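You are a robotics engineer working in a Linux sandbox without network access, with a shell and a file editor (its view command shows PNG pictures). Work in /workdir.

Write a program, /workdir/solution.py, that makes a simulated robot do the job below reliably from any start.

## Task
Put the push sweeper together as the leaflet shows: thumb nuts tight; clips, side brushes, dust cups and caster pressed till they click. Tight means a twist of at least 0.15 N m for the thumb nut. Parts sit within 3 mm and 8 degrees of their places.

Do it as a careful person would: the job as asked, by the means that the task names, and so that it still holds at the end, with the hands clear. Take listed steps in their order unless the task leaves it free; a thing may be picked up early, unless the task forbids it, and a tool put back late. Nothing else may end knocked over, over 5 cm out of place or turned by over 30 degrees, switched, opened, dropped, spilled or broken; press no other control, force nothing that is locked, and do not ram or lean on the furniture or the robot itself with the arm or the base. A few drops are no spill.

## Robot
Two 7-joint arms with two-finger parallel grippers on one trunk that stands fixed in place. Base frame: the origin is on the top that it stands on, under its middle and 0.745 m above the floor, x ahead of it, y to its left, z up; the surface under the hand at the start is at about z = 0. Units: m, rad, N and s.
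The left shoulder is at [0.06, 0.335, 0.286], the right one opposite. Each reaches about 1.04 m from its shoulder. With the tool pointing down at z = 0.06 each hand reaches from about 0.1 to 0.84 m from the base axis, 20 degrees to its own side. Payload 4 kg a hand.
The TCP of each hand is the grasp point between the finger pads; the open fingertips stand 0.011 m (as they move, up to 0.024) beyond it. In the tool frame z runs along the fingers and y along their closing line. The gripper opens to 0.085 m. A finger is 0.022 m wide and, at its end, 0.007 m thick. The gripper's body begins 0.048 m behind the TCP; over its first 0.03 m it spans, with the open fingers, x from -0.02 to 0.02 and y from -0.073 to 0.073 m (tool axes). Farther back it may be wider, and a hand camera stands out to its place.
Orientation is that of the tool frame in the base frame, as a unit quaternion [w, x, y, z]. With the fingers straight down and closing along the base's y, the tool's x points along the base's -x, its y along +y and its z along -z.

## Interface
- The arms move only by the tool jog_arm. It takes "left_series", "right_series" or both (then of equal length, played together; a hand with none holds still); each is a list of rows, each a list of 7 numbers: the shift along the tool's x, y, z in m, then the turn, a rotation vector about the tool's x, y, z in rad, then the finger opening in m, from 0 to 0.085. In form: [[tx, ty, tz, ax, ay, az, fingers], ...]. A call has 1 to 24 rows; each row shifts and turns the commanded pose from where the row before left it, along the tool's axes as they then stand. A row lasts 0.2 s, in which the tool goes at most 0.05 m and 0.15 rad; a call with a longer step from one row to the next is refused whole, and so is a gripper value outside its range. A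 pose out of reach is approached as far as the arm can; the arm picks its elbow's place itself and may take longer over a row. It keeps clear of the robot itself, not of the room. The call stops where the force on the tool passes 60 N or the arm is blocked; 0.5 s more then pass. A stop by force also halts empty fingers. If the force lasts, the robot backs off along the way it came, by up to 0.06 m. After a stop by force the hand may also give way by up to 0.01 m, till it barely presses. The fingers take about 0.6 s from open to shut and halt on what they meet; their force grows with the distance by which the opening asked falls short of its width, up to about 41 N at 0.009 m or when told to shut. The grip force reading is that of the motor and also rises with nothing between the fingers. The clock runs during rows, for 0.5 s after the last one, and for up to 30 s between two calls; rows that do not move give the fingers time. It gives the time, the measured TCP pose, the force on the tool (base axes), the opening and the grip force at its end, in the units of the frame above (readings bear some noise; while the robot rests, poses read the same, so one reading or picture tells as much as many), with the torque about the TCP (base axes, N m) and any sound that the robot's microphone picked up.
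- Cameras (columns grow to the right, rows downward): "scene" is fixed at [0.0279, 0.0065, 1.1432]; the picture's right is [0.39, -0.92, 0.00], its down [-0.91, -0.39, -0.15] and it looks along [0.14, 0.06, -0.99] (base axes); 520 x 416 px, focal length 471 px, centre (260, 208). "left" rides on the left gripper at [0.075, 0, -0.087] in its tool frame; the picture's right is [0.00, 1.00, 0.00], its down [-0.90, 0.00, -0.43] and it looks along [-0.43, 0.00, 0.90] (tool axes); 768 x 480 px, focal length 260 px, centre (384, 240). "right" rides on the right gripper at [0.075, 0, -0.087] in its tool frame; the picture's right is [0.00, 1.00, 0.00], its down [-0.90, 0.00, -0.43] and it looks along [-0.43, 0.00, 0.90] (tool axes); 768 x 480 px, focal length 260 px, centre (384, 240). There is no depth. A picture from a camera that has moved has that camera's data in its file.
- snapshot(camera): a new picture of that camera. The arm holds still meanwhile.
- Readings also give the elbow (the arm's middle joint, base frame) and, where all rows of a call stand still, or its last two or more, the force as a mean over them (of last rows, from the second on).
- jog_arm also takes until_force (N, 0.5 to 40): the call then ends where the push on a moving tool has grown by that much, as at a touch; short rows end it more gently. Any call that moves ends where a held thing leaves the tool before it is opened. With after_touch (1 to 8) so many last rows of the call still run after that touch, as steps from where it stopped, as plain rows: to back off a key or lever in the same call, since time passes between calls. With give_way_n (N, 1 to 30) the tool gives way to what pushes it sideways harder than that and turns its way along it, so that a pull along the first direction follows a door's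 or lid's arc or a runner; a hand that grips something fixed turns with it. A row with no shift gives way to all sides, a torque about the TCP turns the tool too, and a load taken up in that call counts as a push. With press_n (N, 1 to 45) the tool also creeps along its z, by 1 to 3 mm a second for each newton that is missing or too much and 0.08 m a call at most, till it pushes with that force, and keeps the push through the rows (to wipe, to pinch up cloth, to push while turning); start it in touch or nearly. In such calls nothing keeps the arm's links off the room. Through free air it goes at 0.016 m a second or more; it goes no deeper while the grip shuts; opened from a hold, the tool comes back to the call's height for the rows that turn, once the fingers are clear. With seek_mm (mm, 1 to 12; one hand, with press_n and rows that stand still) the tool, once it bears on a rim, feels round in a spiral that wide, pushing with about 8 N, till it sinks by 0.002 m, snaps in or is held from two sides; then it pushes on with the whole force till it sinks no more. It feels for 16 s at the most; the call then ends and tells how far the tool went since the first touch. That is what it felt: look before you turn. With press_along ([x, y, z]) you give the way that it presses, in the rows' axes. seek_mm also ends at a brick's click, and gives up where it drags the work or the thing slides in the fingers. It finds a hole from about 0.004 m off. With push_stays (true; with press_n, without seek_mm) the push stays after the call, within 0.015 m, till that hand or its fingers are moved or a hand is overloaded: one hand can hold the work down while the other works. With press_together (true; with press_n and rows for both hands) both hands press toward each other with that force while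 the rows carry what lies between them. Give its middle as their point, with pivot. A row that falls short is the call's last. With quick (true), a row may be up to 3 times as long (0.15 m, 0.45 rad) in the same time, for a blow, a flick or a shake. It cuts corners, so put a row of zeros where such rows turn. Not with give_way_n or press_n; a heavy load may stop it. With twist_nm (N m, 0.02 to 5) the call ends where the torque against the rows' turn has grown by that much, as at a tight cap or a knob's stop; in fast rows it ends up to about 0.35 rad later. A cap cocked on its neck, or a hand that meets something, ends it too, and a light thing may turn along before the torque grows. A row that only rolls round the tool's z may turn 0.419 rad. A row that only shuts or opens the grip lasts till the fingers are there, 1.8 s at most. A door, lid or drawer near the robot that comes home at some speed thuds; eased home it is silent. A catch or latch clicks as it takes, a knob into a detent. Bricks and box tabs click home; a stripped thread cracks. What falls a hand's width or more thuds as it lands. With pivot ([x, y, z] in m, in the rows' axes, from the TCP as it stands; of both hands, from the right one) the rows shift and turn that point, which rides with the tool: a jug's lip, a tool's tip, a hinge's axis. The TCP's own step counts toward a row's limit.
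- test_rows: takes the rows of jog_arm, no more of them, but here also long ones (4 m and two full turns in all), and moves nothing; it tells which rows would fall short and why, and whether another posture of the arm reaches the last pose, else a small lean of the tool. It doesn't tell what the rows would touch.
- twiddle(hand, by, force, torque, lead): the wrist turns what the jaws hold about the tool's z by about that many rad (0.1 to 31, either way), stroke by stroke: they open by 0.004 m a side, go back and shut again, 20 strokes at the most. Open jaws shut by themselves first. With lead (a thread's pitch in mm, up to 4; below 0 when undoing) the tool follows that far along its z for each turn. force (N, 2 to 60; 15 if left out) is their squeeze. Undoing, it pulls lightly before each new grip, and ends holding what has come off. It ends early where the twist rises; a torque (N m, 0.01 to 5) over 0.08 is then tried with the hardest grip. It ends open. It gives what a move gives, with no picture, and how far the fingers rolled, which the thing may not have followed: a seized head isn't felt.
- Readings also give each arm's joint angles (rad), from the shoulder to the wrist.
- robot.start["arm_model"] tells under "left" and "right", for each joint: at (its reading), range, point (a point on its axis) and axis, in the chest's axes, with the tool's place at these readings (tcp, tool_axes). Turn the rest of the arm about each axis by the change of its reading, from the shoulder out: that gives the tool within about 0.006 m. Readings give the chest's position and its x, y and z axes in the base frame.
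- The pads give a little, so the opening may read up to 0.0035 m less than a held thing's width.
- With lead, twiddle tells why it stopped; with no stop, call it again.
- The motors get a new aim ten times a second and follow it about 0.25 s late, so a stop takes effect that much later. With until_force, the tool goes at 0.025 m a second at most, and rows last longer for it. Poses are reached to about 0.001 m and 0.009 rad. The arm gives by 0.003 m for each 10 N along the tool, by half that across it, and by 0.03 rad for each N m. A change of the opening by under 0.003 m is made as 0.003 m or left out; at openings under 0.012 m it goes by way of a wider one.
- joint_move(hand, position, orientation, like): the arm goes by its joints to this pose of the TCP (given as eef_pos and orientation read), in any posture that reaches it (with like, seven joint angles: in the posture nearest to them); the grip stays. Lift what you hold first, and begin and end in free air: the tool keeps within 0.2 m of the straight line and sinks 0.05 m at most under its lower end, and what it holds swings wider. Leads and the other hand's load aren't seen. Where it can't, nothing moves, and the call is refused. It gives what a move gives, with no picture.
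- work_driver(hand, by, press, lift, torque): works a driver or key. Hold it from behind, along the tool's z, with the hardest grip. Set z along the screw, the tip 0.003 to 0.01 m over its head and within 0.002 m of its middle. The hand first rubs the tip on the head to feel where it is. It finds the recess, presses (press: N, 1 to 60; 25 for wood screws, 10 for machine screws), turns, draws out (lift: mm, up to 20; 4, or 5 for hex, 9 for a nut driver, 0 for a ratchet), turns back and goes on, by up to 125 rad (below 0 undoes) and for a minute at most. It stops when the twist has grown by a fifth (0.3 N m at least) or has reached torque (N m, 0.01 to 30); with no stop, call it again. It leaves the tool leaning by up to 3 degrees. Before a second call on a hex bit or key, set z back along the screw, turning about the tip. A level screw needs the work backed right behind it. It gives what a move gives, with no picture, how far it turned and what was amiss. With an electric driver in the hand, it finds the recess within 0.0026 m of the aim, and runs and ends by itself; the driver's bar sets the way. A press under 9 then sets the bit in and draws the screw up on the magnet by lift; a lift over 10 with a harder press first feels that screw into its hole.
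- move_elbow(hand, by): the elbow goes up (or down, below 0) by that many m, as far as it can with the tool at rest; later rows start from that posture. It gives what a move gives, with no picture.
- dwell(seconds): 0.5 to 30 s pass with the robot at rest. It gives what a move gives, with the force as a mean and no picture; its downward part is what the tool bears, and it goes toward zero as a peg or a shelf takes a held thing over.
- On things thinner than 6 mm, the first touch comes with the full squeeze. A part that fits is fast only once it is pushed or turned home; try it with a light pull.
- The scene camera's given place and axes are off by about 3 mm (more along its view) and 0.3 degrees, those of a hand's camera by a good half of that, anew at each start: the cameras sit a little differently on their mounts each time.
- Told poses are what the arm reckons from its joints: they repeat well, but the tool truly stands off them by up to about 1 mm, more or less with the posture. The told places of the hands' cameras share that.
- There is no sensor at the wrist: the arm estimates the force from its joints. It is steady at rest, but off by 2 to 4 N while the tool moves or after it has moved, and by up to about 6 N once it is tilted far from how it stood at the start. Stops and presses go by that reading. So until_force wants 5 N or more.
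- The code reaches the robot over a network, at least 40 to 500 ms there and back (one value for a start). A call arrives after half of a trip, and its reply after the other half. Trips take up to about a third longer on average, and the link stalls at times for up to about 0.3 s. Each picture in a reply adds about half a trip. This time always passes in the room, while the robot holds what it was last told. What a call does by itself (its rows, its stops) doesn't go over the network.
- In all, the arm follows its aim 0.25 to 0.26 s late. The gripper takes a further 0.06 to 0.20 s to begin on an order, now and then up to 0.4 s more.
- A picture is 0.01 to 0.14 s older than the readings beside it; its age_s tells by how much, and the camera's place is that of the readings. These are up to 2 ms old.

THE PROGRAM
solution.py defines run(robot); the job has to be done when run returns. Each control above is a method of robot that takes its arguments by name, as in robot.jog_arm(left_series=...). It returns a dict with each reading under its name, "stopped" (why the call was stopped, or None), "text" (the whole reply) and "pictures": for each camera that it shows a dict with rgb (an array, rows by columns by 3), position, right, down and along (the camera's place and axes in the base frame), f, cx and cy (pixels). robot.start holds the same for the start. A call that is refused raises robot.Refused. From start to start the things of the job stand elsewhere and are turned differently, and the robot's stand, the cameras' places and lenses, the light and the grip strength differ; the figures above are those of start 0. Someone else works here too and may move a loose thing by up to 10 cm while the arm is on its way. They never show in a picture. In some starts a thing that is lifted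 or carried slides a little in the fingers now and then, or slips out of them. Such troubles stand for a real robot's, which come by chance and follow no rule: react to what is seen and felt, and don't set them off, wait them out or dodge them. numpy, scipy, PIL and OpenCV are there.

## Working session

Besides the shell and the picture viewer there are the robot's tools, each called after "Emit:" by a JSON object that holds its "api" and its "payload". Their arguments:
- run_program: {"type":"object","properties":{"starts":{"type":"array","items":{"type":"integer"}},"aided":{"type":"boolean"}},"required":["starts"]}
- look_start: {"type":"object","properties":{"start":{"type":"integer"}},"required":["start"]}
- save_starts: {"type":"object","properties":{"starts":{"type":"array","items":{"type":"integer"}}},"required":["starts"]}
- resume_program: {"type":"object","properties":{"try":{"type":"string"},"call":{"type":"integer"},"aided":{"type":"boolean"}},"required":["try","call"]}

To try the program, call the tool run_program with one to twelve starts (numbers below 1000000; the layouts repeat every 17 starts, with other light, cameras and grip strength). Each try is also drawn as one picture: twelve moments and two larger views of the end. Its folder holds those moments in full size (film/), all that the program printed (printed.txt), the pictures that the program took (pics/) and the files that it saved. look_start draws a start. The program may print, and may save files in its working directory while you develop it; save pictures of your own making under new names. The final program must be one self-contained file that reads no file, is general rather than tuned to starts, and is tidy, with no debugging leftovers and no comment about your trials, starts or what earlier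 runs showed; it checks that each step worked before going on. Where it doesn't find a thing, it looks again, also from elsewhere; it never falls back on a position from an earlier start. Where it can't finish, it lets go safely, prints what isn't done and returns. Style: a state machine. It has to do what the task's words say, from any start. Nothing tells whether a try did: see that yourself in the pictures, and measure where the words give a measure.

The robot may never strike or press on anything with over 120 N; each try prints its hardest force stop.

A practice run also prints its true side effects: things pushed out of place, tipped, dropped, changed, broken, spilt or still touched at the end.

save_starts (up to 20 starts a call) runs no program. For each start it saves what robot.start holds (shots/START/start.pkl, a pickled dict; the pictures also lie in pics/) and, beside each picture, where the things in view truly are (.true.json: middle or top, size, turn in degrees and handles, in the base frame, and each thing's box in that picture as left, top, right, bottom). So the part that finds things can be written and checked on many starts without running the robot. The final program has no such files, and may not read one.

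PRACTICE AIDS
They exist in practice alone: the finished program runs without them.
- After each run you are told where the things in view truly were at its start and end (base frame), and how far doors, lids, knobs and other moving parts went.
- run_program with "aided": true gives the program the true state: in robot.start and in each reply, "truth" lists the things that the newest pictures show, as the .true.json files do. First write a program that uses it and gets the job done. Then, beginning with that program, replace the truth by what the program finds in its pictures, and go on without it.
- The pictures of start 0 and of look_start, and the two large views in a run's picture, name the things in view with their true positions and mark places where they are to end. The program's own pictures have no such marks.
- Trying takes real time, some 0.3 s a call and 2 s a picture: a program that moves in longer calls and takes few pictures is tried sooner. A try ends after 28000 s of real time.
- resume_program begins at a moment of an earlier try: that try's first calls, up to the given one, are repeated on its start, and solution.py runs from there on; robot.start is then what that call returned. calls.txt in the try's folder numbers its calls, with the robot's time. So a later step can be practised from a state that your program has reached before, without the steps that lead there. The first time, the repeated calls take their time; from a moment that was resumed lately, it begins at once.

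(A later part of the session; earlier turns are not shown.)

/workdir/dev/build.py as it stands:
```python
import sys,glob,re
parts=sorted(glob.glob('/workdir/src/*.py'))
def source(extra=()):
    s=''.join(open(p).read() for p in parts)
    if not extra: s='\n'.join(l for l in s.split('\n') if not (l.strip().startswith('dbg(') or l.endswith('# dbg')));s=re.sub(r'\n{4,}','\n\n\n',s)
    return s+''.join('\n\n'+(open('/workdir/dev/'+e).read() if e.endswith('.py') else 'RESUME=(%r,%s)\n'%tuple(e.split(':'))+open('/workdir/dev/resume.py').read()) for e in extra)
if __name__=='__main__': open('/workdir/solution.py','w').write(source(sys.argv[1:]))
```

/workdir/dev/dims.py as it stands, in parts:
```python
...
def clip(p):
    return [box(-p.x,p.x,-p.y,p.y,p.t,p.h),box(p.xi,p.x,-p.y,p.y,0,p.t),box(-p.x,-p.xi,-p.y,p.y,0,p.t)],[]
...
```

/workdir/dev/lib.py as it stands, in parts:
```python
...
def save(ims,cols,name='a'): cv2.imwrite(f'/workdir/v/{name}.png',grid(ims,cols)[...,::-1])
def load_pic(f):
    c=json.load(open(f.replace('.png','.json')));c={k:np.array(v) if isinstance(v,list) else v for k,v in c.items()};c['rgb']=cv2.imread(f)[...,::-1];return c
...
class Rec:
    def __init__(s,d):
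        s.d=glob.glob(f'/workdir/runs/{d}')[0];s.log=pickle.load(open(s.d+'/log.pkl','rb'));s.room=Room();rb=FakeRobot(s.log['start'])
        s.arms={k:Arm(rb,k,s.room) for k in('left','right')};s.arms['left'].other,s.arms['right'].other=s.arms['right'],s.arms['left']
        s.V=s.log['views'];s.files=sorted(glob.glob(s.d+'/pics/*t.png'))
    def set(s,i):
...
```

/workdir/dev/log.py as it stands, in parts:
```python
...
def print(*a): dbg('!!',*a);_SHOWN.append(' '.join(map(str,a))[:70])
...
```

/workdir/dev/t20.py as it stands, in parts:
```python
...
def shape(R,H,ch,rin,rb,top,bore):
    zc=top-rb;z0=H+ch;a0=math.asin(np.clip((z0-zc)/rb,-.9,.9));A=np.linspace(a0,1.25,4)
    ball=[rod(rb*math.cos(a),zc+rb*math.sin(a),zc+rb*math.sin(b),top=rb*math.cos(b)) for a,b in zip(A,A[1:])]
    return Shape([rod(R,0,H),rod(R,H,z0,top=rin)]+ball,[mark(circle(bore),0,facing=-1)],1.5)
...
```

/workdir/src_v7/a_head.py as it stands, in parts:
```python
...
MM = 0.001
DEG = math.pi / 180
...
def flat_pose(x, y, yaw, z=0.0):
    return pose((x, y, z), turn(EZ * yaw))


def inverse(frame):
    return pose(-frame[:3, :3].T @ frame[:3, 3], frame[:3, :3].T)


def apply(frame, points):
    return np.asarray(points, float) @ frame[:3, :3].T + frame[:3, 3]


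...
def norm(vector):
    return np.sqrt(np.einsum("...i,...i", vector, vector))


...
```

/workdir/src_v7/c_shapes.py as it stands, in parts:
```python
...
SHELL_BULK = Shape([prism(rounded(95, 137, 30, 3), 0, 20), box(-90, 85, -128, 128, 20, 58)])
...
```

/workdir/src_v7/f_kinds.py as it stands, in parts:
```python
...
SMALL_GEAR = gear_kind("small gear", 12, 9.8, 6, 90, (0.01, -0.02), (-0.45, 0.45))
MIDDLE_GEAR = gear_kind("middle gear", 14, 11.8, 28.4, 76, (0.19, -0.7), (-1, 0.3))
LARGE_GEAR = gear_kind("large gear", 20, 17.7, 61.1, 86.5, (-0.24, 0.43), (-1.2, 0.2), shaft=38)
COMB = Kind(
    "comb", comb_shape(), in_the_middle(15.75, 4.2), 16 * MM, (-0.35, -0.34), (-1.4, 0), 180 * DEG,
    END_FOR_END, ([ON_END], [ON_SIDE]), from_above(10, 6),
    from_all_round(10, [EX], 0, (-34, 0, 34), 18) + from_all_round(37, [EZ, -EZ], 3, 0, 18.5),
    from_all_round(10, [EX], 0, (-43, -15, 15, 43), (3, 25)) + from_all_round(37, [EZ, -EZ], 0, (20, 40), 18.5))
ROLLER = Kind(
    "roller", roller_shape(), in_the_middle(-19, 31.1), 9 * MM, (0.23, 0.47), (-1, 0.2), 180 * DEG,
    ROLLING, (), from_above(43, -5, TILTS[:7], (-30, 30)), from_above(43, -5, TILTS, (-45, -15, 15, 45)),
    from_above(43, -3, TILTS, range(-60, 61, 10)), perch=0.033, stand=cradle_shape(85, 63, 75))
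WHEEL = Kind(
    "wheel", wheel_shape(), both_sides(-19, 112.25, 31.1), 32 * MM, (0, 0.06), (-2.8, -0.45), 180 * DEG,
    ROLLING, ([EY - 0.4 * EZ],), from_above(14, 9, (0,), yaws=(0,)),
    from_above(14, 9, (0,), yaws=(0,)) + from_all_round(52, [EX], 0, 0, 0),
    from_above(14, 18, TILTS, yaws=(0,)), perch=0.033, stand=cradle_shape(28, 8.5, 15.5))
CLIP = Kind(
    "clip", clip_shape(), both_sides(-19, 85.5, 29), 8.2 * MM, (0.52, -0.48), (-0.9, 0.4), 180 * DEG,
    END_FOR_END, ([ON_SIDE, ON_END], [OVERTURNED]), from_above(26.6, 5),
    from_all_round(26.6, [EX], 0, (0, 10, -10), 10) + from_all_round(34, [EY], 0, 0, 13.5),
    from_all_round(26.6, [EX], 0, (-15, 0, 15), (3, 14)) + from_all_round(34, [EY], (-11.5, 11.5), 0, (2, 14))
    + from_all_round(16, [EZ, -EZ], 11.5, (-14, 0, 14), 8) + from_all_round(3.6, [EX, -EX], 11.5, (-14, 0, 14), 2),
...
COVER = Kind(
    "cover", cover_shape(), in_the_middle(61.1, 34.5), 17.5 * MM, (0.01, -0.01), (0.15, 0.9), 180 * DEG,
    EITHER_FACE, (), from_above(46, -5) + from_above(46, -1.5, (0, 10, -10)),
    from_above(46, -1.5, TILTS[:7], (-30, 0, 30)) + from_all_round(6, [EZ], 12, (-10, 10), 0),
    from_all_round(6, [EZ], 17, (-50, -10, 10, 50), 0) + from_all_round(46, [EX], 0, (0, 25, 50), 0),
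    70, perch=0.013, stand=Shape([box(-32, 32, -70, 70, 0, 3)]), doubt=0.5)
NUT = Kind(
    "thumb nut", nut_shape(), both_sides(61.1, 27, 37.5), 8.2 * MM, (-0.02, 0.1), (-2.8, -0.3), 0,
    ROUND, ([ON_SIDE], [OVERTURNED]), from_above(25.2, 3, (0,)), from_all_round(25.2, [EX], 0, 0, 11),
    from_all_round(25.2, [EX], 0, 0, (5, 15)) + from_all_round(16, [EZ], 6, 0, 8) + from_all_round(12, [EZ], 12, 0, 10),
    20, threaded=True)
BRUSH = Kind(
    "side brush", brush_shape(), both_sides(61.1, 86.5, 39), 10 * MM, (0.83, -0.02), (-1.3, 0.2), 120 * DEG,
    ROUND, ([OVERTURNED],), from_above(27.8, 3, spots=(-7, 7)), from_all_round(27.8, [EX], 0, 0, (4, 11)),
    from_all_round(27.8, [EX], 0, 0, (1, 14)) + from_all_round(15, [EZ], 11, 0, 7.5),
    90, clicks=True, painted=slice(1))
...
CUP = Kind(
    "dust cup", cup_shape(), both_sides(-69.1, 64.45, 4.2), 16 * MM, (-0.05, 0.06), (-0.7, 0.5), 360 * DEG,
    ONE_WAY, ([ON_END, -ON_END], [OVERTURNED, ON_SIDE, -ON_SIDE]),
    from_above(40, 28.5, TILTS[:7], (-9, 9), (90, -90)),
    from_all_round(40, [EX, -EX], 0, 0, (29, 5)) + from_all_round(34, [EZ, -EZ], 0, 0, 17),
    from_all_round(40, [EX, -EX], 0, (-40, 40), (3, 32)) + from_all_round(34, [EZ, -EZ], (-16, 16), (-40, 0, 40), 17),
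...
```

Emit:
{"api": "run_program", "payload": {"starts": [619558,238405,213123,409350,138661,175953,444946,847520,979502,661431,483656,67505]}}

```text
start 619558: the program ran to its end; ended at 2332 s after 1224 calls; force stops 0; side effects: none; picture: runs/042_start619558/film.png
truly, at the start (base frame, m): sweeper shell middle [0.294, -0.15, 0.023], turned -90.0 degrees; small gear middle [0.188, 0.217, 0.01], turned 171.0 degrees; middle gear middle [0.328, 0.37, 0.01], turned -154.0 degrees; large gear middle [0.221, 0.115, 0.019], turned 27.0 degrees; sweeper wheel middle [0.431, -0.469, 0.033], turned -92.0 degrees; small gear middle [0.532, -0.639, 0.01], turned 152.0 degrees; middle gear middle [0.331, -0.605, 0.01], turned 64.0 degrees; sweeper wheel middle [0.428, -0.521, 0.033], turned -92.0 degrees; brush roller middle [0.436, -0.363, 0.033], turned -92.0 degrees; lint comb middle [0.297, 0.045, 0.019], turned 16.0 degrees; gear cover middle [0.443, -0.068, 0.013], turned -89.0 degrees; axle clip middle [0.394, 0.258, 0.008], turned 137.0 degrees; dust cup middle [0.117, -0.068, 0.017], turned -39.0 degrees; thumb nut middle [0.077, 0.059, 0.008], turned 111.0 degrees; side brush middle [0.557, 0.081, 0.009], turned 56.0 degrees; axle clip middle [0.344, -0.418, 0.008], turned 4.0 degrees
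truly, at the end (base frame, m): sweeper shell middle [0.295, -0.147, 0.023], turned -93.0 degrees; small gear middle [0.296, -0.237, 0.021], turned -113.0 degrees; middle gear middle [0.319, -0.224, 0.021], turned -90.0 degrees; large gear middle [0.36, -0.063, 0.03], turned 17.0 degrees; sweeper wheel middle [0.281, -0.033, 0.031], turned -93.0 degrees; small gear middle [0.305, -0.057, 0.021], turned 178.0 degrees; middle gear middle [0.327, -0.072, 0.021], turned -132.0 degrees; large gear middle [0.351, -0.236, 0.03], turned 52.0 degrees; sweeper wheel middle [0.269, -0.258, 0.031], turned -93.0 degrees; brush roller middle [0.275, -0.145, 0.031], turned 87.0 degrees; lint comb middle [0.31, -0.147, 0.023], turned -93.0 degrees; gear cover middle [0.356, -0.149, 0.034], turned 87.0 degrees; axle clip middle [0.271, -0.23, 0.037], turned -93.0 degrees; dust cup middle [0.229, -0.079, 0.021], turned -93.0 degrees; thumb nut middle [0.357, -0.123, 0.045], turned 43.0 degrees; side brush middle [0.351, -0.065, 0.047], turned 102.0 degrees
GRASP: the small gear is no longer where it was
ALIGN: the clip has slipped out
the sweeper is put together

start 238405: the program ran to its end; ended at 2503 s after 1311 calls; force stops 0; side effects: none; picture: runs/042_start238405/film.png
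truly, at the start (base frame, m): sweeper shell middle [0.303, -0.136, 0.023], turned -90.0 degrees; small gear middle [0.051, 0.097, 0.01], turned 159.0 degrees; middle gear middle [0.328, 0.232, 0.01], turned -47.0 degrees; large gear middle [0.105, -0.125, 0.019], turned 57.0 degrees; sweeper wheel middle [0.451, -0.464, 0.033], turned -94.0 degrees; small gear middle [0.548, -0.48, 0.01], turned 34.0 degrees; middle gear middle [0.161, -0.355, 0.01], turned 36.0 degrees; large gear middle [0.045, -0.216, 0.019], turned -27.0 degrees; sweeper wheel middle [0.446, -0.517, 0.033], turned -94.0 degrees; brush roller middle [0.458, -0.358, 0.033], turned -94.0 degrees; lint comb middle [0.173, 0.348, 0.019], turned -70.0 degrees; gear cover middle [0.463, -0.148, 0.013], turned -89.0 degrees; axle clip middle [0.402, 0.2, 0.008], turned -24.0 degrees; dust cup middle [0.106, 0.205, 0.017], turned 176.0 degrees; thumb nut middle [0.101, 0.133, 0.008], turned 104.0 degrees; side brush middle [0.41, 0.068, 0.009], turned 3.0 degrees
truly, at the end (base frame, m): sweeper shell middle [0.29, -0.14, 0.023], turned -95.0 degrees; small gear middle [0.288, -0.23, 0.021], turned 142.0 degrees; middle gear middle [0.325, -0.067, 0.021], turned 149.0 degrees; large gear middle [0.358, -0.06, 0.03], turned 107.0 degrees; sweeper wheel middle [0.281, -0.026, 0.031], turned 85.0 degrees; small gear middle [0.304, -0.051, 0.021], turned 176.0 degrees; middle gear middle [0.311, -0.218, 0.021], turned 101.0 degrees; large gear middle [0.343, -0.232, 0.03], turned 5.0 degrees; sweeper wheel middle [0.26, -0.25, 0.031], turned -95.0 degrees; brush roller middle [0.271, -0.138, 0.031], turned 85.0 degrees; lint comb middle [0.305, -0.141, 0.023], turned 85.0 degrees; gear cover middle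 [0.35, -0.146, 0.034], turned 85.0 degrees; axle clip middle [0.279, -0.055, 0.037], turned -95.0 degrees; dust cup middle [0.215, -0.198, 0.021], turned -95.0 degrees; thumb nut middle [0.353, -0.119, 0.045], turned -40.0 degrees; side brush middle [0.355, -0.068, 0.047], turned 160.0 degrees
SURVEY: the right hand falls short of its aim
GRASP: the small gear is no longer where it was
the sweeper is put together

start 213123: the program ran to its end; ended at 2353 s after 1436 calls; force stops 0; side effects: none; picture: runs/042_start213123/film.png
truly, at the start (base frame, m): sweeper shell middle [0.244, -0.1, 0.023], turned -90.0 degrees; small gear middle [0.163, 0.415, 0.01], turned 162.0 degrees; middle gear middle [0.039, -0.149, 0.01], turned 98.0 degrees; large gear middle [0.186, 0.156, 0.019], turned 16.0 degrees; sweeper wheel middle [0.401, -0.444, 0.033], turned -89.0 degrees; large gear middle [0.191, -0.406, 0.019], turned -65.0 degrees; sweeper wheel middle [0.401, -0.497, 0.033], turned -89.0 degrees; brush roller middle [0.399, -0.338, 0.033], turned -89.0 degrees; lint comb middle [0.163, 0.299, 0.019], turned -123.0 degrees; gear cover middle [0.387, -0.105, 0.013], turned -89.0 degrees; axle clip middle [0.006, 0.081, 0.008], turned 131.0 degrees; dust cup middle [0.302, 0.122, 0.017], turned 85.0 degrees; thumb nut middle [0.371, 0.088, 0.008], turned -19.0 degrees; side brush middle [0.484, 0.163, 0.009], turned 154.0 degrees; axle clip middle [0.27, -0.458, 0.008], turned -165.0 degrees; dust cup middle [0.21, -0.306, 0.017], turned 172.0 degrees
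truly, at the end (base frame, m): sweeper shell middle [0.24, -0.098, 0.023], turned -92.0 degrees; small gear middle [0.242, -0.188, 0.021], turned 156.0 degrees; middle gear middle [0.271, -0.023, 0.021], turned 43.0 degrees; large gear middle [0.297, -0.187, 0.03], turned 3.0 degrees; sweeper wheel middle [0.217, -0.209, 0.031], turned 88.0 degrees; small gear middle [0.249, -0.008, 0.021], turned 67.0 degrees; middle gear middle [0.265, -0.175, 0.021], turned 61.0 degrees; large gear middle [0.304, -0.014, 0.03], turned 43.0 degrees; sweeper wheel middle [0.225, 0.014, 0.031], turned -92.0 degrees; brush roller middle [0.221, -0.097, 0.031], turned -92.0 degrees; lint comb middle [0.256, -0.099, 0.023], turned 88.0 degrees; gear cover middle [0.3, -0.101, 0.034], turned 88.0 degrees; axle clip middle [0.218, -0.182, 0.037], turned -93.0 degrees; dust cup middle [0.173, -0.031, 0.021], turned -93.0 degrees; thumb nut middle [0.3, -0.128, 0.045], turned 114.0 degrees; side brush middle [0.31, -0.008, 0.047], turned -47.0 degrees
GRASP: the side brush is no longer where it was
the sweeper is put together

start 409350: the program ran to its end; ended at 2648 s after 1340 calls; force stops 0; side effects: none; picture: runs/042_start409350/film.png
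truly, at the start (base frame, m): sweeper shell middle [0.25, 0.113, 0.023], turned -91.0 degrees; small gear middle [0.063, 0.151, 0.01], turned 68.0 degrees; middle gear middle [0.371, 0.456, 0.01], turned -64.0 degrees; sweeper wheel middle [0.395, -0.231, 0.033], turned -88.0 degrees; small gear middle [0.166, -0.095, 0.01], turned 4.0 degrees; middle gear middle [0.094, -0.003, 0.01], turned 85.0 degrees; large gear middle [0.026, -0.148, 0.019], turned -26.0 degrees; sweeper wheel middle [0.395, -0.283, 0.033], turned -88.0 degrees; brush roller middle [0.392, -0.124, 0.033], turned -88.0 degrees; lint comb middle [0.345, 0.612, 0.019], turned 40.0 degrees; gear cover middle [0.4, 0.1, 0.013], turned -90.0 degrees; axle clip middle [0.006, 0.251, 0.008], turned -75.0 degrees; thumb nut middle [0.335, 0.392, 0.008], turned -107.0 degrees; side brush middle [0.333, 0.307, 0.009], turned 1.0 degrees; axle clip middle [0.497, -0.386, 0.008], turned -54.0 degrees; dust cup middle [0.236, -0.306, 0.017], turned -110.0 degrees
truly, at the end (base frame, m): sweeper shell middle [0.247, 0.12, 0.023], turned -98.0 degrees; small gear middle [0.265, 0.208, 0.021], turned -126.0 degrees; middle gear middle [0.264, 0.04, 0.021], turned -120.0 degrees; sweeper wheel middle [0.243, 0.232, 0.031], turned -99.0 degrees; small gear middle [0.239, 0.029, 0.021], turned 113.0 degrees; middle gear middle [0.285, 0.191, 0.021], turned 24.0 degrees; sweeper wheel middle [0.211, 0.012, 0.031], turned -98.0 degrees; brush roller middle [0.227, 0.122, 0.031], turned 82.0 degrees; lint comb middle [0.262, 0.117, 0.023], turned 82.0 degrees; gear cover middle [0.308, 0.111, 0.034], turned 82.0 degrees; axle clip middle [0.24, 0.206, 0.037], turned -98.0 degrees; dust cup middle [0.169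, 0.066, 0.021], turned -98.0 degrees; thumb nut middle [0.311, 0.138, 0.045], turned 177.0 degrees; side brush middle [0.325, 0.204, 0.047], turned -39.0 degrees; axle clip middle [0.216, 0.039, 0.037], turned -99.0 degrees; dust cup middle [0.187, 0.193, 0.021], turned -98.0 degrees
the sweeper is put together

start 138661: the program ran to its end; ended at 2208 s after 1186 calls; force stops 0; side effects: none; picture: runs/042_start138661/film.png
truly, at the start (base frame, m): sweeper shell middle [0.297, -0.055, 0.023], turned -89.0 degrees; small gear middle [0.036, 0.168, 0.01], turned 11.0 degrees; middle gear middle [0.252, 0.209, 0.01], turned 149.0 degrees; large gear middle [0.17, 0.285, 0.019], turned 43.0 degrees; sweeper wheel middle [0.438, -0.375, 0.033], turned -90.0 degrees; small gear middle [0.361, -0.238, 0.01], turned -108.0 degrees; middle gear middle [0.555, -0.334, 0.01], turned -22.0 degrees; large gear middle [0.153, -0.069, 0.019], turned -108.0 degrees; sweeper wheel middle [0.436, -0.428, 0.033], turned -90.0 degrees; brush roller middle [0.439, -0.269, 0.033], turned -90.0 degrees; lint comb middle [0.359, 0.247, 0.019], turned -160.0 degrees; gear cover middle [0.45, -0.05, 0.013], turned -90.0 degrees; dust cup middle [0.416, 0.163, 0.017], turned -76.0 degrees; thumb nut middle [0.477, 0.317, 0.008], turned 43.0 degrees; side brush middle [0.336, 0.379, 0.009], turned 63.0 degrees; axle clip middle [0.264, -0.417, 0.008], turned -120.0 degrees
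truly, at the end (base frame, m): sweeper shell middle [0.29, -0.043, 0.023], turned -90.0 degrees; small gear middle [0.295, 0.047, 0.021], turned 63.0 degrees; middle gear middle [0.317, 0.033, 0.021], turned 135.0 degrees; sweeper wheel middle [0.27, -0.154, 0.031], turned -90.0 degrees; small gear middle [0.296, -0.133, 0.021], turned -113.0 degrees; middle gear middle [0.318, -0.119, 0.021], turned 165.0 degrees; large gear middle [0.351, -0.129, 0.03], turned 132.0 degrees; sweeper wheel middle [0.271, 0.069, 0.031], turned -90.0 degrees; brush roller middle [0.271, -0.042, 0.031], turned 90.0 degrees; lint comb middle [0.305, -0.043, 0.023], turned -90.0 degrees; gear cover middle [0.351, -0.043, 0.034], turned 90.0 degrees; axle clip middle [0.271, -0.127, 0.037], turned -90.0 degrees; dust cup middle [0.221, -0.107, 0.021], turned -90.0 degrees; thumb nut middle [0.351, -0.016, 0.045], turned 172.0 degrees; side brush middle [0.357, 0.05, 0.047], turned -47.0 degrees; axle clip middle [0.27, 0.042, 0.037], turned 90.0 degrees
the sweeper is put together

start 175953: the program ran to its end; ended at 2107 s after 1293 calls; force stops 0; side effects: none; picture: runs/042_start175953/film.png
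truly, at the start (base frame, m): sweeper shell middle [0.296, -0.054, 0.023], turned -92.0 degrees; small gear middle [0.343, 0.298, 0.01], turned -5.0 degrees; middle gear middle [0.315, 0.178, 0.01], turned 144.0 degrees; large gear middle [0.237, 0.14, 0.019], turned 124.0 degrees; sweeper wheel middle [0.451, -0.395, 0.033], turned -90.0 degrees; middle gear middle [0.121, -0.214, 0.01], turned -117.0 degrees; large gear middle [0.098, -0.141, 0.019], turned -124.0 degrees; sweeper wheel middle [0.449, -0.448, 0.033], turned -90.0 degrees; brush roller middle [0.451, -0.289, 0.033], turned -90.0 degrees; lint comb middle [0.477, 0.343, 0.019], turned 35.0 degrees; gear cover middle [0.45, -0.05, 0.013], turned -90.0 degrees; axle clip middle [0.176, 0.349, 0.008], turned -164.0 degrees; dust cup middle [0.19, 0.265, 0.017], turned 83.0 degrees; thumb nut middle [0.139, 0.052, 0.008], turned 110.0 degrees; side brush middle [0.421, 0.156, 0.009], turned -91.0 degrees; axle clip middle [0.573, -0.45, 0.008], turned 85.0 degrees
truly, at the end (base frame, m): sweeper shell middle [0.29, -0.054, 0.023], turned -94.0 degrees; small gear middle [0.303, 0.035, 0.021], turned 174.0 degrees; middle gear middle [0.324, 0.019, 0.021], turned 156.0 degrees; sweeper wheel middle [0.262, -0.164, 0.031], turned 85.0 degrees; small gear middle [0.289, -0.144, 0.021], turned 147.0 degrees; middle gear middle [0.312, -0.132, 0.021], turned -168.0 degrees; sweeper wheel middle [0.28, 0.06, 0.031], turned 85.0 degrees; brush roller middle [0.271, -0.053, 0.031], turned 86.0 degrees; lint comb middle [0.305, -0.056, 0.023], turned 86.0 degrees; gear cover middle [0.35, -0.06, 0.034], turned -95.0 degrees; axle clip middle [0.278, 0.031, 0.037], turned 86.0 degrees; dust cup middle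 [0.216, -0.113, 0.021], turned -94.0 degrees; thumb nut middle [0.349, -0.086, 0.045], turned -29.0 degrees; side brush middle [0.354, 0.019, 0.047], turned 161.0 degrees; axle clip middle [0.264, -0.137, 0.037], turned 87.0 degrees; dust cup middle [0.226, 0.015, 0.021], turned -94.0 degrees
the sweeper is put together

start 444946: the program ran to its end; ended at 2028 s after 1280 calls; force stops 0; side effects: none; picture: runs/042_start444946/film.png
truly, at the start (base frame, m): sweeper shell middle [0.294, 0.05, 0.023], turned -90.0 degrees; small gear middle [0.072, 0.445, 0.01], turned 163.0 degrees; middle gear middle [0.164, 0.297, 0.01], turned 131.0 degrees; large gear middle [0.321, 0.386, 0.019], turned 4.0 degrees; sweeper wheel middle [0.44, -0.284, 0.033], turned -95.0 degrees; small gear middle [0.36, -0.2, 0.01], turned 45.0 degrees; middle gear middle [0.308, -0.298, 0.01], turned 107.0 degrees; large gear middle [0.587, -0.277, 0.019], turned -93.0 degrees; sweeper wheel middle [0.435, -0.336, 0.033], turned -95.0 degrees; brush roller middle [0.449, -0.178, 0.033], turned -95.0 degrees; lint comb middle [0.371, 0.514, 0.019], turned -56.0 degrees; gear cover middle [0.448, 0.078, 0.013], turned -91.0 degrees; axle clip middle [0.206, 0.433, 0.008], turned 110.0 degrees; thumb nut middle [0.223, 0.567, 0.008], turned 28.0 degrees; side brush middle [0.251, 0.278, 0.009], turned 101.0 degrees; axle clip middle [0.203, -0.25, 0.008], turned 88.0 degrees
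truly, at the end (base frame, m): sweeper shell middle [0.295, 0.055, 0.023], turned -91.0 degrees; small gear middle [0.301, 0.145, 0.021], turned -128.0 degrees; middle gear middle [0.323, 0.131, 0.021], turned 116.0 degrees; large gear middle [0.356, 0.141, 0.03], turned -58.0 degrees; sweeper wheel middle [0.277, 0.167, 0.031], turned 90.0 degrees; small gear middle [0.299, -0.035, 0.021], turned 112.0 degrees; middle gear middle [0.322, -0.021, 0.021], turned 158.0 degrees; large gear middle [0.355, -0.032, 0.03], turned -43.0 degrees; sweeper wheel middle [0.274, -0.056, 0.031], turned 90.0 degrees; brush roller middle [0.275, 0.055, 0.031], turned -91.0 degrees; lint comb middle [0.31, 0.055, 0.023], turned 89.0 degrees; gear cover middle [0.355, 0.054, 0.034], turned 90.0 degrees; axle clip middle [0.275, -0.029, 0.037], turned -90.0 degrees; dust cup middle [0.226, 0.12, 0.021], turned -91.0 degrees; thumb nut middle [0.356, 0.082, 0.045], turned 116.0 degrees; side brush middle [0.349, -0.038, 0.047], turned 134.0 degrees
the sweeper is put together

start 847520: the program ran to its end; ended at 2123 s after 1187 calls; force stops 0; side effects: none; picture: runs/042_start847520/film.png
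truly, at the start (base frame, m): sweeper shell middle [0.304, 0.146, 0.023], turned -90.0 degrees; small gear middle [0.223, 0.365, 0.01], turned 45.0 degrees; middle gear middle [0.091, 0.426, 0.01], turned 21.0 degrees; large gear middle [0.385, 0.355, 0.019], turned -36.0 degrees; sweeper wheel middle [0.451, -0.195, 0.033], turned -90.0 degrees; small gear middle [0.526, -0.184, 0.01], turned -30.0 degrees; middle gear middle [0.28, -0.225, 0.01], turned -85.0 degrees; sweeper wheel middle [0.449, -0.248, 0.033], turned -90.0 degrees; brush roller middle [0.451, -0.089, 0.033], turned -90.0 degrees; lint comb middle [0.071, 0.509, 0.019], turned -5.0 degrees; gear cover middle [0.45, 0.143, 0.013], turned -89.0 degrees; axle clip middle [0.449, 0.351, 0.008], turned 79.0 degrees; dust cup middle [0.288, 0.543, 0.017], turned 169.0 degrees; thumb nut middle [0.514, 0.413, 0.008], turned 85.0 degrees; side brush middle [0.481, 0.572, 0.009], turned -2.0 degrees; axle clip middle [0.145, 0.208, 0.008], turned 73.0 degrees
truly, at the end (base frame, m): sweeper shell middle [0.3, 0.151, 0.023], turned -93.0 degrees; small gear middle [0.311, 0.24, 0.021], turned -93.0 degrees; middle gear middle [0.332, 0.225, 0.021], turned -77.0 degrees; large gear middle [0.366, 0.234, 0.03], turned 124.0 degrees; sweeper wheel middle [0.275, 0.041, 0.031], turned -93.0 degrees; small gear middle [0.301, 0.061, 0.021], turned 19.0 degrees; middle gear middle [0.324, 0.074, 0.021], turned -101.0 degrees; large gear middle [0.357, 0.061, 0.03], turned 151.0 degrees; sweeper wheel middle [0.287, 0.265, 0.031], turned -93.0 degrees; brush roller middle [0.281, 0.152, 0.031], turned -93.0 degrees; lint comb middle [0.316, 0.15, 0.023], turned 87.0 degrees; gear cover middle [0.361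, 0.147, 0.034], turned 87.0 degrees; axle clip middle [0.277, 0.068, 0.037], turned 86.0 degrees; dust cup middle [0.228, 0.09, 0.021], turned -93.0 degrees; thumb nut middle [0.363, 0.174, 0.045], turned -162.0 degrees; side brush middle [0.358, 0.23, 0.047], turned 118.0 degrees
the sweeper is put together

start 979502: the program ran to its end; ended at 1989 s after 1177 calls; force stops 0; side effects: none; picture: runs/042_start979502/film.png
truly, at the start (base frame, m): sweeper shell middle [0.258, 0.137, 0.023], turned -90.0 degrees; small gear middle [0.339, 0.415, 0.01], turned -17.0 degrees; middle gear middle [0.086, 0.478, 0.01], turned 78.0 degrees; large gear middle [0.251, 0.545, 0.019], turned 81.0 degrees; sweeper wheel middle [0.441, -0.228, 0.033], turned -84.0 degrees; small gear middle [0.569, -0.241, 0.01], turned -129.0 degrees; middle gear middle [0.301, -0.128, 0.01], turned 137.0 degrees; large gear middle [0.066, -0.21, 0.019], turned -38.0 degrees; sweeper wheel middle [0.445, -0.281, 0.033], turned -84.0 degrees; brush roller middle [0.431, -0.123, 0.033], turned -84.0 degrees; lint comb middle [0.324, 0.572, 0.019], turned -86.0 degrees; gear cover middle [0.42, 0.141, 0.013], turned -103.0 degrees; axle clip middle [0.407, 0.58, 0.008], turned -64.0 degrees; dust cup middle [0.217, 0.422, 0.017], turned 170.0 degrees; thumb nut middle [0.277, 0.643, 0.008], turned 133.0 degrees; side brush middle [0.469, 0.437, 0.009], turned 161.0 degrees
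truly, at the end (base frame, m): sweeper shell middle [0.257, 0.136, 0.023], turned -93.0 degrees; small gear middle [0.258, 0.045, 0.021], turned 147.0 degrees; middle gear middle [0.289, 0.21, 0.021], turned -7.0 degrees; sweeper wheel middle [0.245, 0.248, 0.031], turned -93.0 degrees; small gear middle [0.268, 0.225, 0.021], turned 151.0 degrees; middle gear middle [0.281, 0.058, 0.021], turned 19.0 degrees; large gear middle [0.313, 0.046, 0.03], turned -129.0 degrees; sweeper wheel middle [0.231, 0.024, 0.031], turned 87.0 degrees; brush roller middle [0.238, 0.136, 0.031], turned -93.0 degrees; lint comb middle [0.273, 0.134, 0.023], turned 87.0 degrees; gear cover middle [0.317, 0.132, 0.034], turned 87.0 degrees; axle clip middle [0.243, 0.221, 0.037], turned -93.0 degrees; dust cup middle [0.192, 0.204, 0.021], turned -93.0 degrees; thumb nut middle [0.32, 0.159, 0.045], turned 100.0 degrees; side brush middle [0.311, 0.054, 0.047], turned 11.0 degrees; axle clip middle [0.233, 0.052, 0.037], turned 86.0 degrees
the sweeper is put together

start 661431: the program ran to its end; ended at 2682 s after 1342 calls; force stops 0; side effects: none; picture: runs/042_start661431/film.png
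truly, at the start (base frame, m): sweeper shell middle [0.289, -0.072, 0.023], turned -90.0 degrees; small gear middle [0.149, 0.125, 0.01], turned -150.0 degrees; middle gear middle [0.371, 0.224, 0.01], turned 149.0 degrees; large gear middle [0.062, 0.217, 0.019], turned 93.0 degrees; sweeper wheel middle [0.452, -0.374, 0.033], turned -94.0 degrees; small gear middle [0.306, -0.554, 0.01], turned 132.0 degrees; middle gear middle [0.6, -0.32, 0.01], turned 162.0 degrees; large gear middle [0.095, -0.078, 0.019], turned 13.0 degrees; sweeper wheel middle [0.447, -0.426, 0.033], turned -94.0 degrees; brush roller middle [0.461, -0.268, 0.033], turned -94.0 degrees; lint comb middle [0.493, 0.319, 0.019], turned 7.0 degrees; gear cover middle [0.457, 0.069, 0.013], turned -95.0 degrees; axle clip middle [0.285, 0.354, 0.008], turned 19.0 degrees; dust cup middle [0.274, 0.137, 0.017], turned -180.0 degrees; thumb nut middle [0.143, 0.376, 0.008], turned -40.0 degrees; side brush middle [0.162, 0.237, 0.009], turned -31.0 degrees
truly, at the end (base frame, m): sweeper shell middle [0.283, -0.066, 0.023], turned -93.0 degrees; small gear middle [0.294, 0.023, 0.021], turned -3.0 degrees; middle gear middle [0.315, 0.008, 0.021], turned 49.0 degrees; large gear middle [0.339, -0.156, 0.03], turned 117.0 degrees; sweeper wheel middle [0.258, -0.176, 0.031], turned 86.0 degrees; small gear middle [0.284, -0.156, 0.021], turned 107.0 degrees; middle gear middle [0.307, -0.144, 0.021], turned -27.0 degrees; large gear middle [0.349, 0.017, 0.03], turned 146.0 degrees; sweeper wheel middle [0.27, 0.047, 0.031], turned 86.0 degrees; brush roller middle [0.263, -0.065, 0.031], turned 87.0 degrees; lint comb middle [0.298, -0.067, 0.023], turned 87.0 degrees; gear cover middle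 [0.344, -0.07, 0.034], turned -94.0 degrees; axle clip middle [0.269, 0.019, 0.037], turned 86.0 degrees; dust cup middle [0.21, -0.127, 0.021], turned -93.0 degrees; thumb nut middle [0.342, -0.097, 0.045], turned 27.0 degrees; side brush middle [0.348, -0.157, 0.047], turned -93.0 degrees
ALIGN: the thumb nut has slipped out
the sweeper is put together

start 483656: the program ran to its end; ended at 2217 s after 1331 calls; force stops 0; side effects: none; picture: runs/042_start483656/film.png
truly, at the start (base frame, m): sweeper shell middle [0.249, -0.13, 0.023], turned -48.0 degrees; small gear middle [0.253, 0.082, 0.01], turned -37.0 degrees; middle gear middle [0.125, -0.27, 0.01], turned -69.0 degrees; large gear middle [0.048, -0.18, 0.019], turned -124.0 degrees; sweeper wheel middle [0.609, -0.244, 0.033], turned -45.0 degrees; small gear middle [0.525, -0.25, 0.01], turned -5.0 degrees; middle gear middle [0.423, -0.257, 0.01], turned -127.0 degrees; large gear middle [0.528, -0.511, 0.019], turned -115.0 degrees; sweeper wheel middle [0.646, -0.282, 0.033], turned -45.0 degrees; brush roller middle [0.534, -0.169, 0.033], turned -45.0 degrees; lint comb middle [0.073, 0.158, 0.019], turned 60.0 degrees; gear cover middle [0.369, -0.018, 0.013], turned -45.0 degrees; axle clip middle [-0.005, 0.188, 0.008], turned -169.0 degrees; dust cup middle [0.11, 0.065, 0.017], turned 56.0 degrees; thumb nut middle [-0.136, -0.019, 0.008], turned -176.0 degrees; side brush middle [0.223, 0.256, 0.009], turned -33.0 degrees
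truly, at the end (base frame, m): sweeper shell middle [0.248, -0.125, 0.023], turned -48.0 degrees; small gear middle [0.312, -0.189, 0.021], turned 74.0 degrees; middle gear middle [0.219, -0.05, 0.021], turned 29.0 degrees; large gear middle [0.236, -0.02, 0.03], turned 53.0 degrees; sweeper wheel middle [0.16, -0.054, 0.031], turned -50.0 degrees; small gear middle [0.193, -0.054, 0.021], turned 37.0 degrees; middle gear middle [0.319, -0.163, 0.021], turned -68.0 degrees; sweeper wheel middle [0.308, -0.222, 0.031], turned 132.0 degrees; brush roller middle [0.233, -0.138, 0.031], turned -48.0 degrees; lint comb middle [0.259, -0.115, 0.023], turned 132.0 degrees; gear cover middle [0.293, -0.085, 0.034], turned -48.0 degrees; axle clip middle [0.29, -0.201, 0.037], turned -49.0 degrees; dust cup middle [0.239, -0.219, 0.021], turned -48.0 degrees; thumb nut middle [0.276, -0.064, 0.045], turned 60.0 degrees; side brush middle [0.239, -0.011, 0.047], turned -17.0 degrees; axle clip middle [0.178, -0.075, 0.037], turned 131.0 degrees
the sweeper is put together

start 67505: the program ran to its end; ended at 2176 s after 1414 calls; force stops 0; side effects: none; picture: runs/042_start67505/film.png
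truly, at the start (base frame, m): sweeper shell middle [0.29, -0.252, 0.023], turned -87.0 degrees; small gear middle [0.126, 0.083, 0.01], turned -156.0 degrees; middle gear middle [0.152, -0.263, 0.01], turned -95.0 degrees; large gear middle [0.233, 0.105, 0.019], turned 49.0 degrees; sweeper wheel middle [0.451, -0.61, 0.033], turned -85.0 degrees; small gear middle [0.259, -0.548, 0.01], turned -85.0 degrees; large gear middle [0.339, -0.469, 0.019], turned -166.0 degrees; sweeper wheel middle [0.455, -0.662, 0.033], turned -85.0 degrees; brush roller middle [0.441, -0.504, 0.033], turned -85.0 degrees; lint comb middle [0.299, 0.06, 0.019], turned -86.0 degrees; gear cover middle [0.448, -0.252, 0.013], turned -93.0 degrees; axle clip middle [0.563, 0.057, 0.008], turned -72.0 degrees; dust cup middle [0.109, -0.081, 0.017], turned 109.0 degrees; thumb nut middle [0.217, 0.011, 0.008], turned -41.0 degrees; side brush middle [0.368, 0.035, 0.009], turned -3.0 degrees; axle clip middle [0.557, -0.497, 0.008], turned -111.0 degrees
truly, at the end (base frame, m): sweeper shell middle [0.29, -0.248, 0.023], turned -89.0 degrees; small gear middle [0.297, -0.338, 0.021], turned -151.0 degrees; middle gear middle [0.319, -0.324, 0.021], turned -107.0 degrees; large gear middle [0.352, -0.334, 0.03], turned 21.0 degrees; sweeper wheel middle [0.269, -0.136, 0.031], turned -89.0 degrees; small gear middle [0.294, -0.158, 0.021], turned -33.0 degrees; middle gear middle [0.317, -0.172, 0.021], turned 116.0 degrees; sweeper wheel middle [0.272, -0.361, 0.031], turned -90.0 degrees; brush roller middle [0.271, -0.248, 0.031], turned -89.0 degrees; lint comb middle [0.305, -0.248, 0.023], turned -89.0 degrees; gear cover middle [0.35, -0.248, 0.034], turned -89.0 degrees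; axle clip middle [0.272, -0.333, 0.037], turned -89.0 degrees; dust cup middle [0.222, -0.314, 0.021], turned -89.0 degrees; thumb nut middle [0.35, -0.221, 0.045], turned 109.0 degrees; side brush middle [0.344, -0.338, 0.047], turned 121.0 degrees; axle clip middle [0.269, -0.164, 0.037], turned -89.0 degrees
INSERT: the clip doesn't go into its place
ALIGN: the side brush has slipped out
ALIGN: the caster has slipped out
the sweeper is put together
```

```bash
cd /workdir; cmp solution.py final_v7.py && echo same; ls runs/042_start67505 runs/042_start67505/film; tail -n 4 runs/042_start67505/calls.txt | cut -c1-400; grep -c -i 'snap\|click' runs/042_start67505/calls.txt; ls runs/042_start67505/pics | tail -n 6; cat runs/042_start67505/printed.txt; cat dev/ends.py; grep -v snapshot runs/042_start238405/calls.txt | head -n 30 | cut -c1-200
```

```text
same
runs/042_start67505:
calls.txt
film
film.png
pics
printed.txt
solution.py

runs/042_start67505/film:
00_0s.png
01_77s.png
02_140s.png
03_250s.png
04_357s.png
05_549s.png
06_752s.png
07_1097s.png
08_1281s.png
09_1576s.png
10_1840s.png
11_2176s.png
1411 2166.1 s jog_arm
1412 2166.2 s snapshot
1413 2171.3 s joint_move
1414 2176.0 s joint_move
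200
956_right.json
956_right.png
977_right.json
977_right.png
996_right.json
996_right.png
INSERT: the clip doesn't go into its place
ALIGN: the side brush has slipped out
ALIGN: the caster has slipped out
the sweeper is put together
import sys,glob,cv2,numpy as np
from lib import *
ims=[]
for d in sorted(glob.glob('/workdir/runs/'+sys.argv[1])):
    r=Rec(d.split('/')[-1])
    for i in range(len(r.V)-1,0,-1):
        v=r.view(i)
        if v.shows(r.room.shell.centre[None],[])[0] or i<len(r.V)-1 and v.shows(r.room.shell.corners[::9],[]).mean()>0.3: break
    c=v.project(r.room.shell.corners);lo=np.clip(c.min(0)-25,0,None).astype(int);hi=(c.max(0)+25).astype(int)
    im=np.clip(v.image[lo[1]:hi[1],lo[0]:hi[0]]**0.8*140,0,255).astype(np.uint8);s=min(470/im.shape[1],400/im.shape[0]);im=cv2.resize(im,None,fx=s,fy=s,interpolation=cv2.INTER_CUBIC)
    cv2.putText(im,d.split('start')[-1],(3,16),0,0.6,(255,255,0),2);ims.append(im)
save(ims,4)
3 4.2 s jog_arm
4 5.4 s jog_arm
5 13.8 s joint_move
6 16.4 s joint_move
8 22.6 s joint_move
10 28.8 s joint_move
12 34.8 s joint_move
14 53.5 s joint_move
16 73.8 s joint_move
18 84.2 s joint_move
19 86.8 s joint_move
21 97.0 s joint_move
22 101.3 s joint_move
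23 102.4 s joint_move
24 103.6 s joint_move
25 104.7 s joint_move
26 105.8 s joint_move
27 106.8 s joint_move
28 115.1 s joint_move
30 130.4 s joint_move
32 136.5 s joint_move
34 142.8 s joint_move
36 164.1 s joint_move
38 172.1 s joint_move
40 181.6 s joint_move
41 184.5 s joint_move
43 197.8 s joint_move
45 208.9 s joint_move
46 215.7 s joint_move
48 225.5 s joint_move
```

```bash
cd /workdir/dev; cat > t109.py <<'EOF'
from lib import *
D={
619558:"295 -147 -93;s 296 -237 21;m 319 -224 21;l 360 -63 30;w 281 -33 31 -93;s 305 -57 21;m 327 -72 21;l 351 -236 30;w 269 -258 31 -93;r 275 -145 31 87;c 310 -147 23 -93;v 356 -149 34 87;k 271 -230 37 -93;d 229 -79 21 -93;n 357 -123 45;b 351 -65 47",
238405:"290 -140 -95;s 288 -230 21;m 325 -67 21;l 358 -60 30;w 281 -26 31 85;s 304 -51 21;m 311 -218 21;l 343 -232 30;w 260 -250 31 -95;r 271 -138 31 85;c 305 -141 23 85;v 350 -146 34 85;k 279 -55 37 -95;d 215 -198 21 -95;n 353 -119 45;b 355 -68 47",
213123:"240 -98 -92;s 242 -188 21;m 271 -23 21;l 297 -187 30;w 217 -209 31 88;s 249 -8 21;m 265 -175 21;l 304 -14 30;w 225 14 31 -92;r 221 -97 31 -92;c 256 -99 23 88;v 300 -101 34 88;k 218 -182 37 -93;d 173 -31 21 -93;n 300 -128 45;b 310 -8 47",
409350:"247 120 -98;s 265 208 21;m 264 40 21;w 243 232 31 -99;s 239 29 21;m 285 191 21;w 211 12 31 -98;r 227 122 31 82;c 262 117 23 82;v 308 111 34 82;k 240 206 37 -98;d 169 66 21 -98;n 311 138 45;b 325 204 47;k 216 39 37 -99;d 187 193 21 -98",
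138661:"290 -43 -90;s 295 47 21;m 317 33 21;w 270 -154 31 -90;s 296 -133 21;m 318 -119 21;l 351 -129 30;w 271 69 31 -90;r 271 -42 31 90;c 305 -43 23 -90;v 351 -43 34 90;k 271 -127 37 -90;d 221 -107 21 -90;n 351 -16 45;b 357 50 47;k 270 42 37 90",
175953:"290 -54 -94;s 303 35 21;m 324 19 21;w 262 -164 31 85;s 289 -144 21;m 312 -132 21;w 280 60 31 85;r 271 -53 31 86;c 305 -56 23 86;v 350 -60 34 -95;k 278 31 37 86;d 216 -113 21 -94;n 349 -86 45;b 354 19 47;k 264 -137 37 87;d 226 15 21 -94",
444946:"295 55 -91;s 301 145 21;m 323 131 21;l 356 141 30;w 277 167 31 90;s 299 -35 21;m 322 -21 21;l 355 -32 30;w 274 -56 31 90;r 275 55 31 -91;c 310 55 23 89;v 355 54 34 90;k 275 -29 37 -90;d 226 120 21 -91;n 356 82 45;b 349 -38 47",
847520:"300 151 -93;s 311 240 21;m 332 225 21;l 366 234 30;w 275 41 31 -93;s 301 61 21;m 324 74 21;l 357 61 30;w 287 265 31 -93;r 281 152 31 -93;c 316 150 23 87;v 361 147 34 87;k 277 68 37 86;d 228 90 21 -93;n 363 174 45;b 358 230 47",
979502:"257 136 -93;s 258 45 21;m 289 210 21;w 245 248 31 -93;s 268 225 21;m 281 58 21;l 313 46 30;w 231 24 31 87;r 238 136 31 -93;c 273 134 23 87;v 317 132 34 87;k 243 221 37 -93;d 192 204 21 -93;n 320 159 45;b 311 54 47;k 233 52 37 86",
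661431:"283 -66 -93;s 294 23 21;m 315 8 21;l 339 -156 30;w 258 -176 31 86;s 284 -156 21;m 307 -144 21;l 349 17 30;w 270 47 31 86;r 263 -65 31 87;c 298 -67 23 87;v 344 -70 34 -94;k 269 19 37 86;d 210 -127 21 -93;n 342 -97 45;b 348 -157 47",
483656:"248 -125 -48;s 312 -189 21;m 219 -50 21;l 236 -20 30;w 160 -54 31 -50;s 193 -54 21;m 319 -163 21;w 308 -222 31 132;r 233 -138 31 -48;c 259 -115 23 132;v 293 -85 34 -48;k 290 -201 37 -49;d 239 -219 21 -48;n 276 -64 45;b 239 -11 47;k 178 -75 37 131",
67505:"290 -248 -89;s 297 -338 21;m 319 -324 21;l 352 -334 30;w 269 -136 31 -89;s 294 -158 21;m 317 -172 21;w 272 -361 31 -90;r 271 -248 31 -89;c 305 -248 23 -89;v 350 -248 34 -89;k 272 -333 37 -89;d 222 -314 21 -89;n 350 -221 45;b 344 -338 47;k 269 -164 37 -89"}
K=dict(s=SMALL_GEAR,m=MIDDLE_GEAR,l=LARGE_GEAR,w=WHEEL,r=ROLLER,c=COMB,v=COVER,k=CLIP,d=CUP,n=NUT,b=BRUSH)
Z=dict(s=21,m=21,l=30,w=31,r=31,c=23,v=34.5,k=37,d=21,n=45,b=47)
for s,t in D.items():
    h,*items=t.split(';');x,y,a=map(float,h.split());F=inverse(flat_pose(x*MM,y*MM,(a+90)*DEG));e=[];ang=[];zz=[]
    for it in items:
        k,*v=it.split();v=list(map(float,v));p=apply(F,np.array(v[:3])*MM);zz.append(abs(v[2]-Z[k]))
        if k!='b': e.append((round(min(norm((p-q[:3,3])[:2]) for q in K[k].places)/MM,1),k))
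        if len(v)>3: ang.append(abs((v[3]-a+90)%180-90))
    print(s,'worst mm',max(e),'height',max(zz),'deg',max(ang))
ims=[];sc=[]
for s,t in D.items():
    d=f'/workdir/runs/042_start{s}';x,y,a=map(float,t.split(';')[0].split());pts=apply(flat_pose(x*MM,y*MM,(a+90)*DEG),SHELL_BULK.corners)
    f=max(glob.glob(d+'/pics/*t.png'),key=lambda f:int(f.split('/')[-1].split('_')[0]));c=load_pic(f);q=pts-c['position']
    uv=np.c_[q@c['right'],q@c['down']]/np.maximum(q@c['along'],0.02)[:,None]*c['f']+(c['cx'],c['cy'])
    lo=np.clip(uv.min(0)-15,0,None).astype(int);hi=(uv.max(0)+15).astype(int);im=c['rgb'][lo[1]:hi[1],lo[0]:hi[0]]
    im=np.clip((im/np.percentile(im,99))**0.8*240,0,255).astype(np.uint8);k=min(470/im.shape[1],400/im.shape[0]);im=cv2.resize(im,None,fx=k,fy=k,interpolation=cv2.INTER_CUBIC)
    cv2.putText(im,str(s),(3,16),0,0.6,(255,255,0),2);ims.append(im)
    im=np.ascontiguousarray(cv2.imread(sorted(glob.glob(d+'/film/*.png'))[-1])[...,::-1]);cv2.putText(im,str(s),(3,16),0,0.6,(255,255,0),2);sc.append(im)
save(ims,4);save(sc,4,'b');print(sc[0].shape)
EOF
python t109.py
```

```text
619558 worst mm (np.float64(1.5), 'k') height 0.5 deg 0.0
238405 worst mm (np.float64(1.9), 'k') height 0.5 deg 0.0
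213123 worst mm (np.float64(1.4), 'v') height 0.5 deg 1.0
409350 worst mm (np.float64(2.0), 'w') height 0.5 deg 1.0
138661 worst mm (np.float64(1.6), 'w') height 0.5 deg 0.0
175953 worst mm (np.float64(2.0), 'v') height 0.5 deg 1.0
444946 worst mm (np.float64(1.8), 'm') height 0.5 deg 1.0
847520 worst mm (np.float64(1.5), 'k') height 0.5 deg 1.0
979502 worst mm (np.float64(1.5), 'w') height 0.5 deg 1.0
661431 worst mm (np.float64(1.5), 'k') height 0.5 deg 1.0
483656 worst mm (np.float64(1.6), 'k') height 0.5 deg 2.0
67505 worst mm (np.float64(1.5), 'v') height 0.5 deg 1.0
(400, 640, 3)
```

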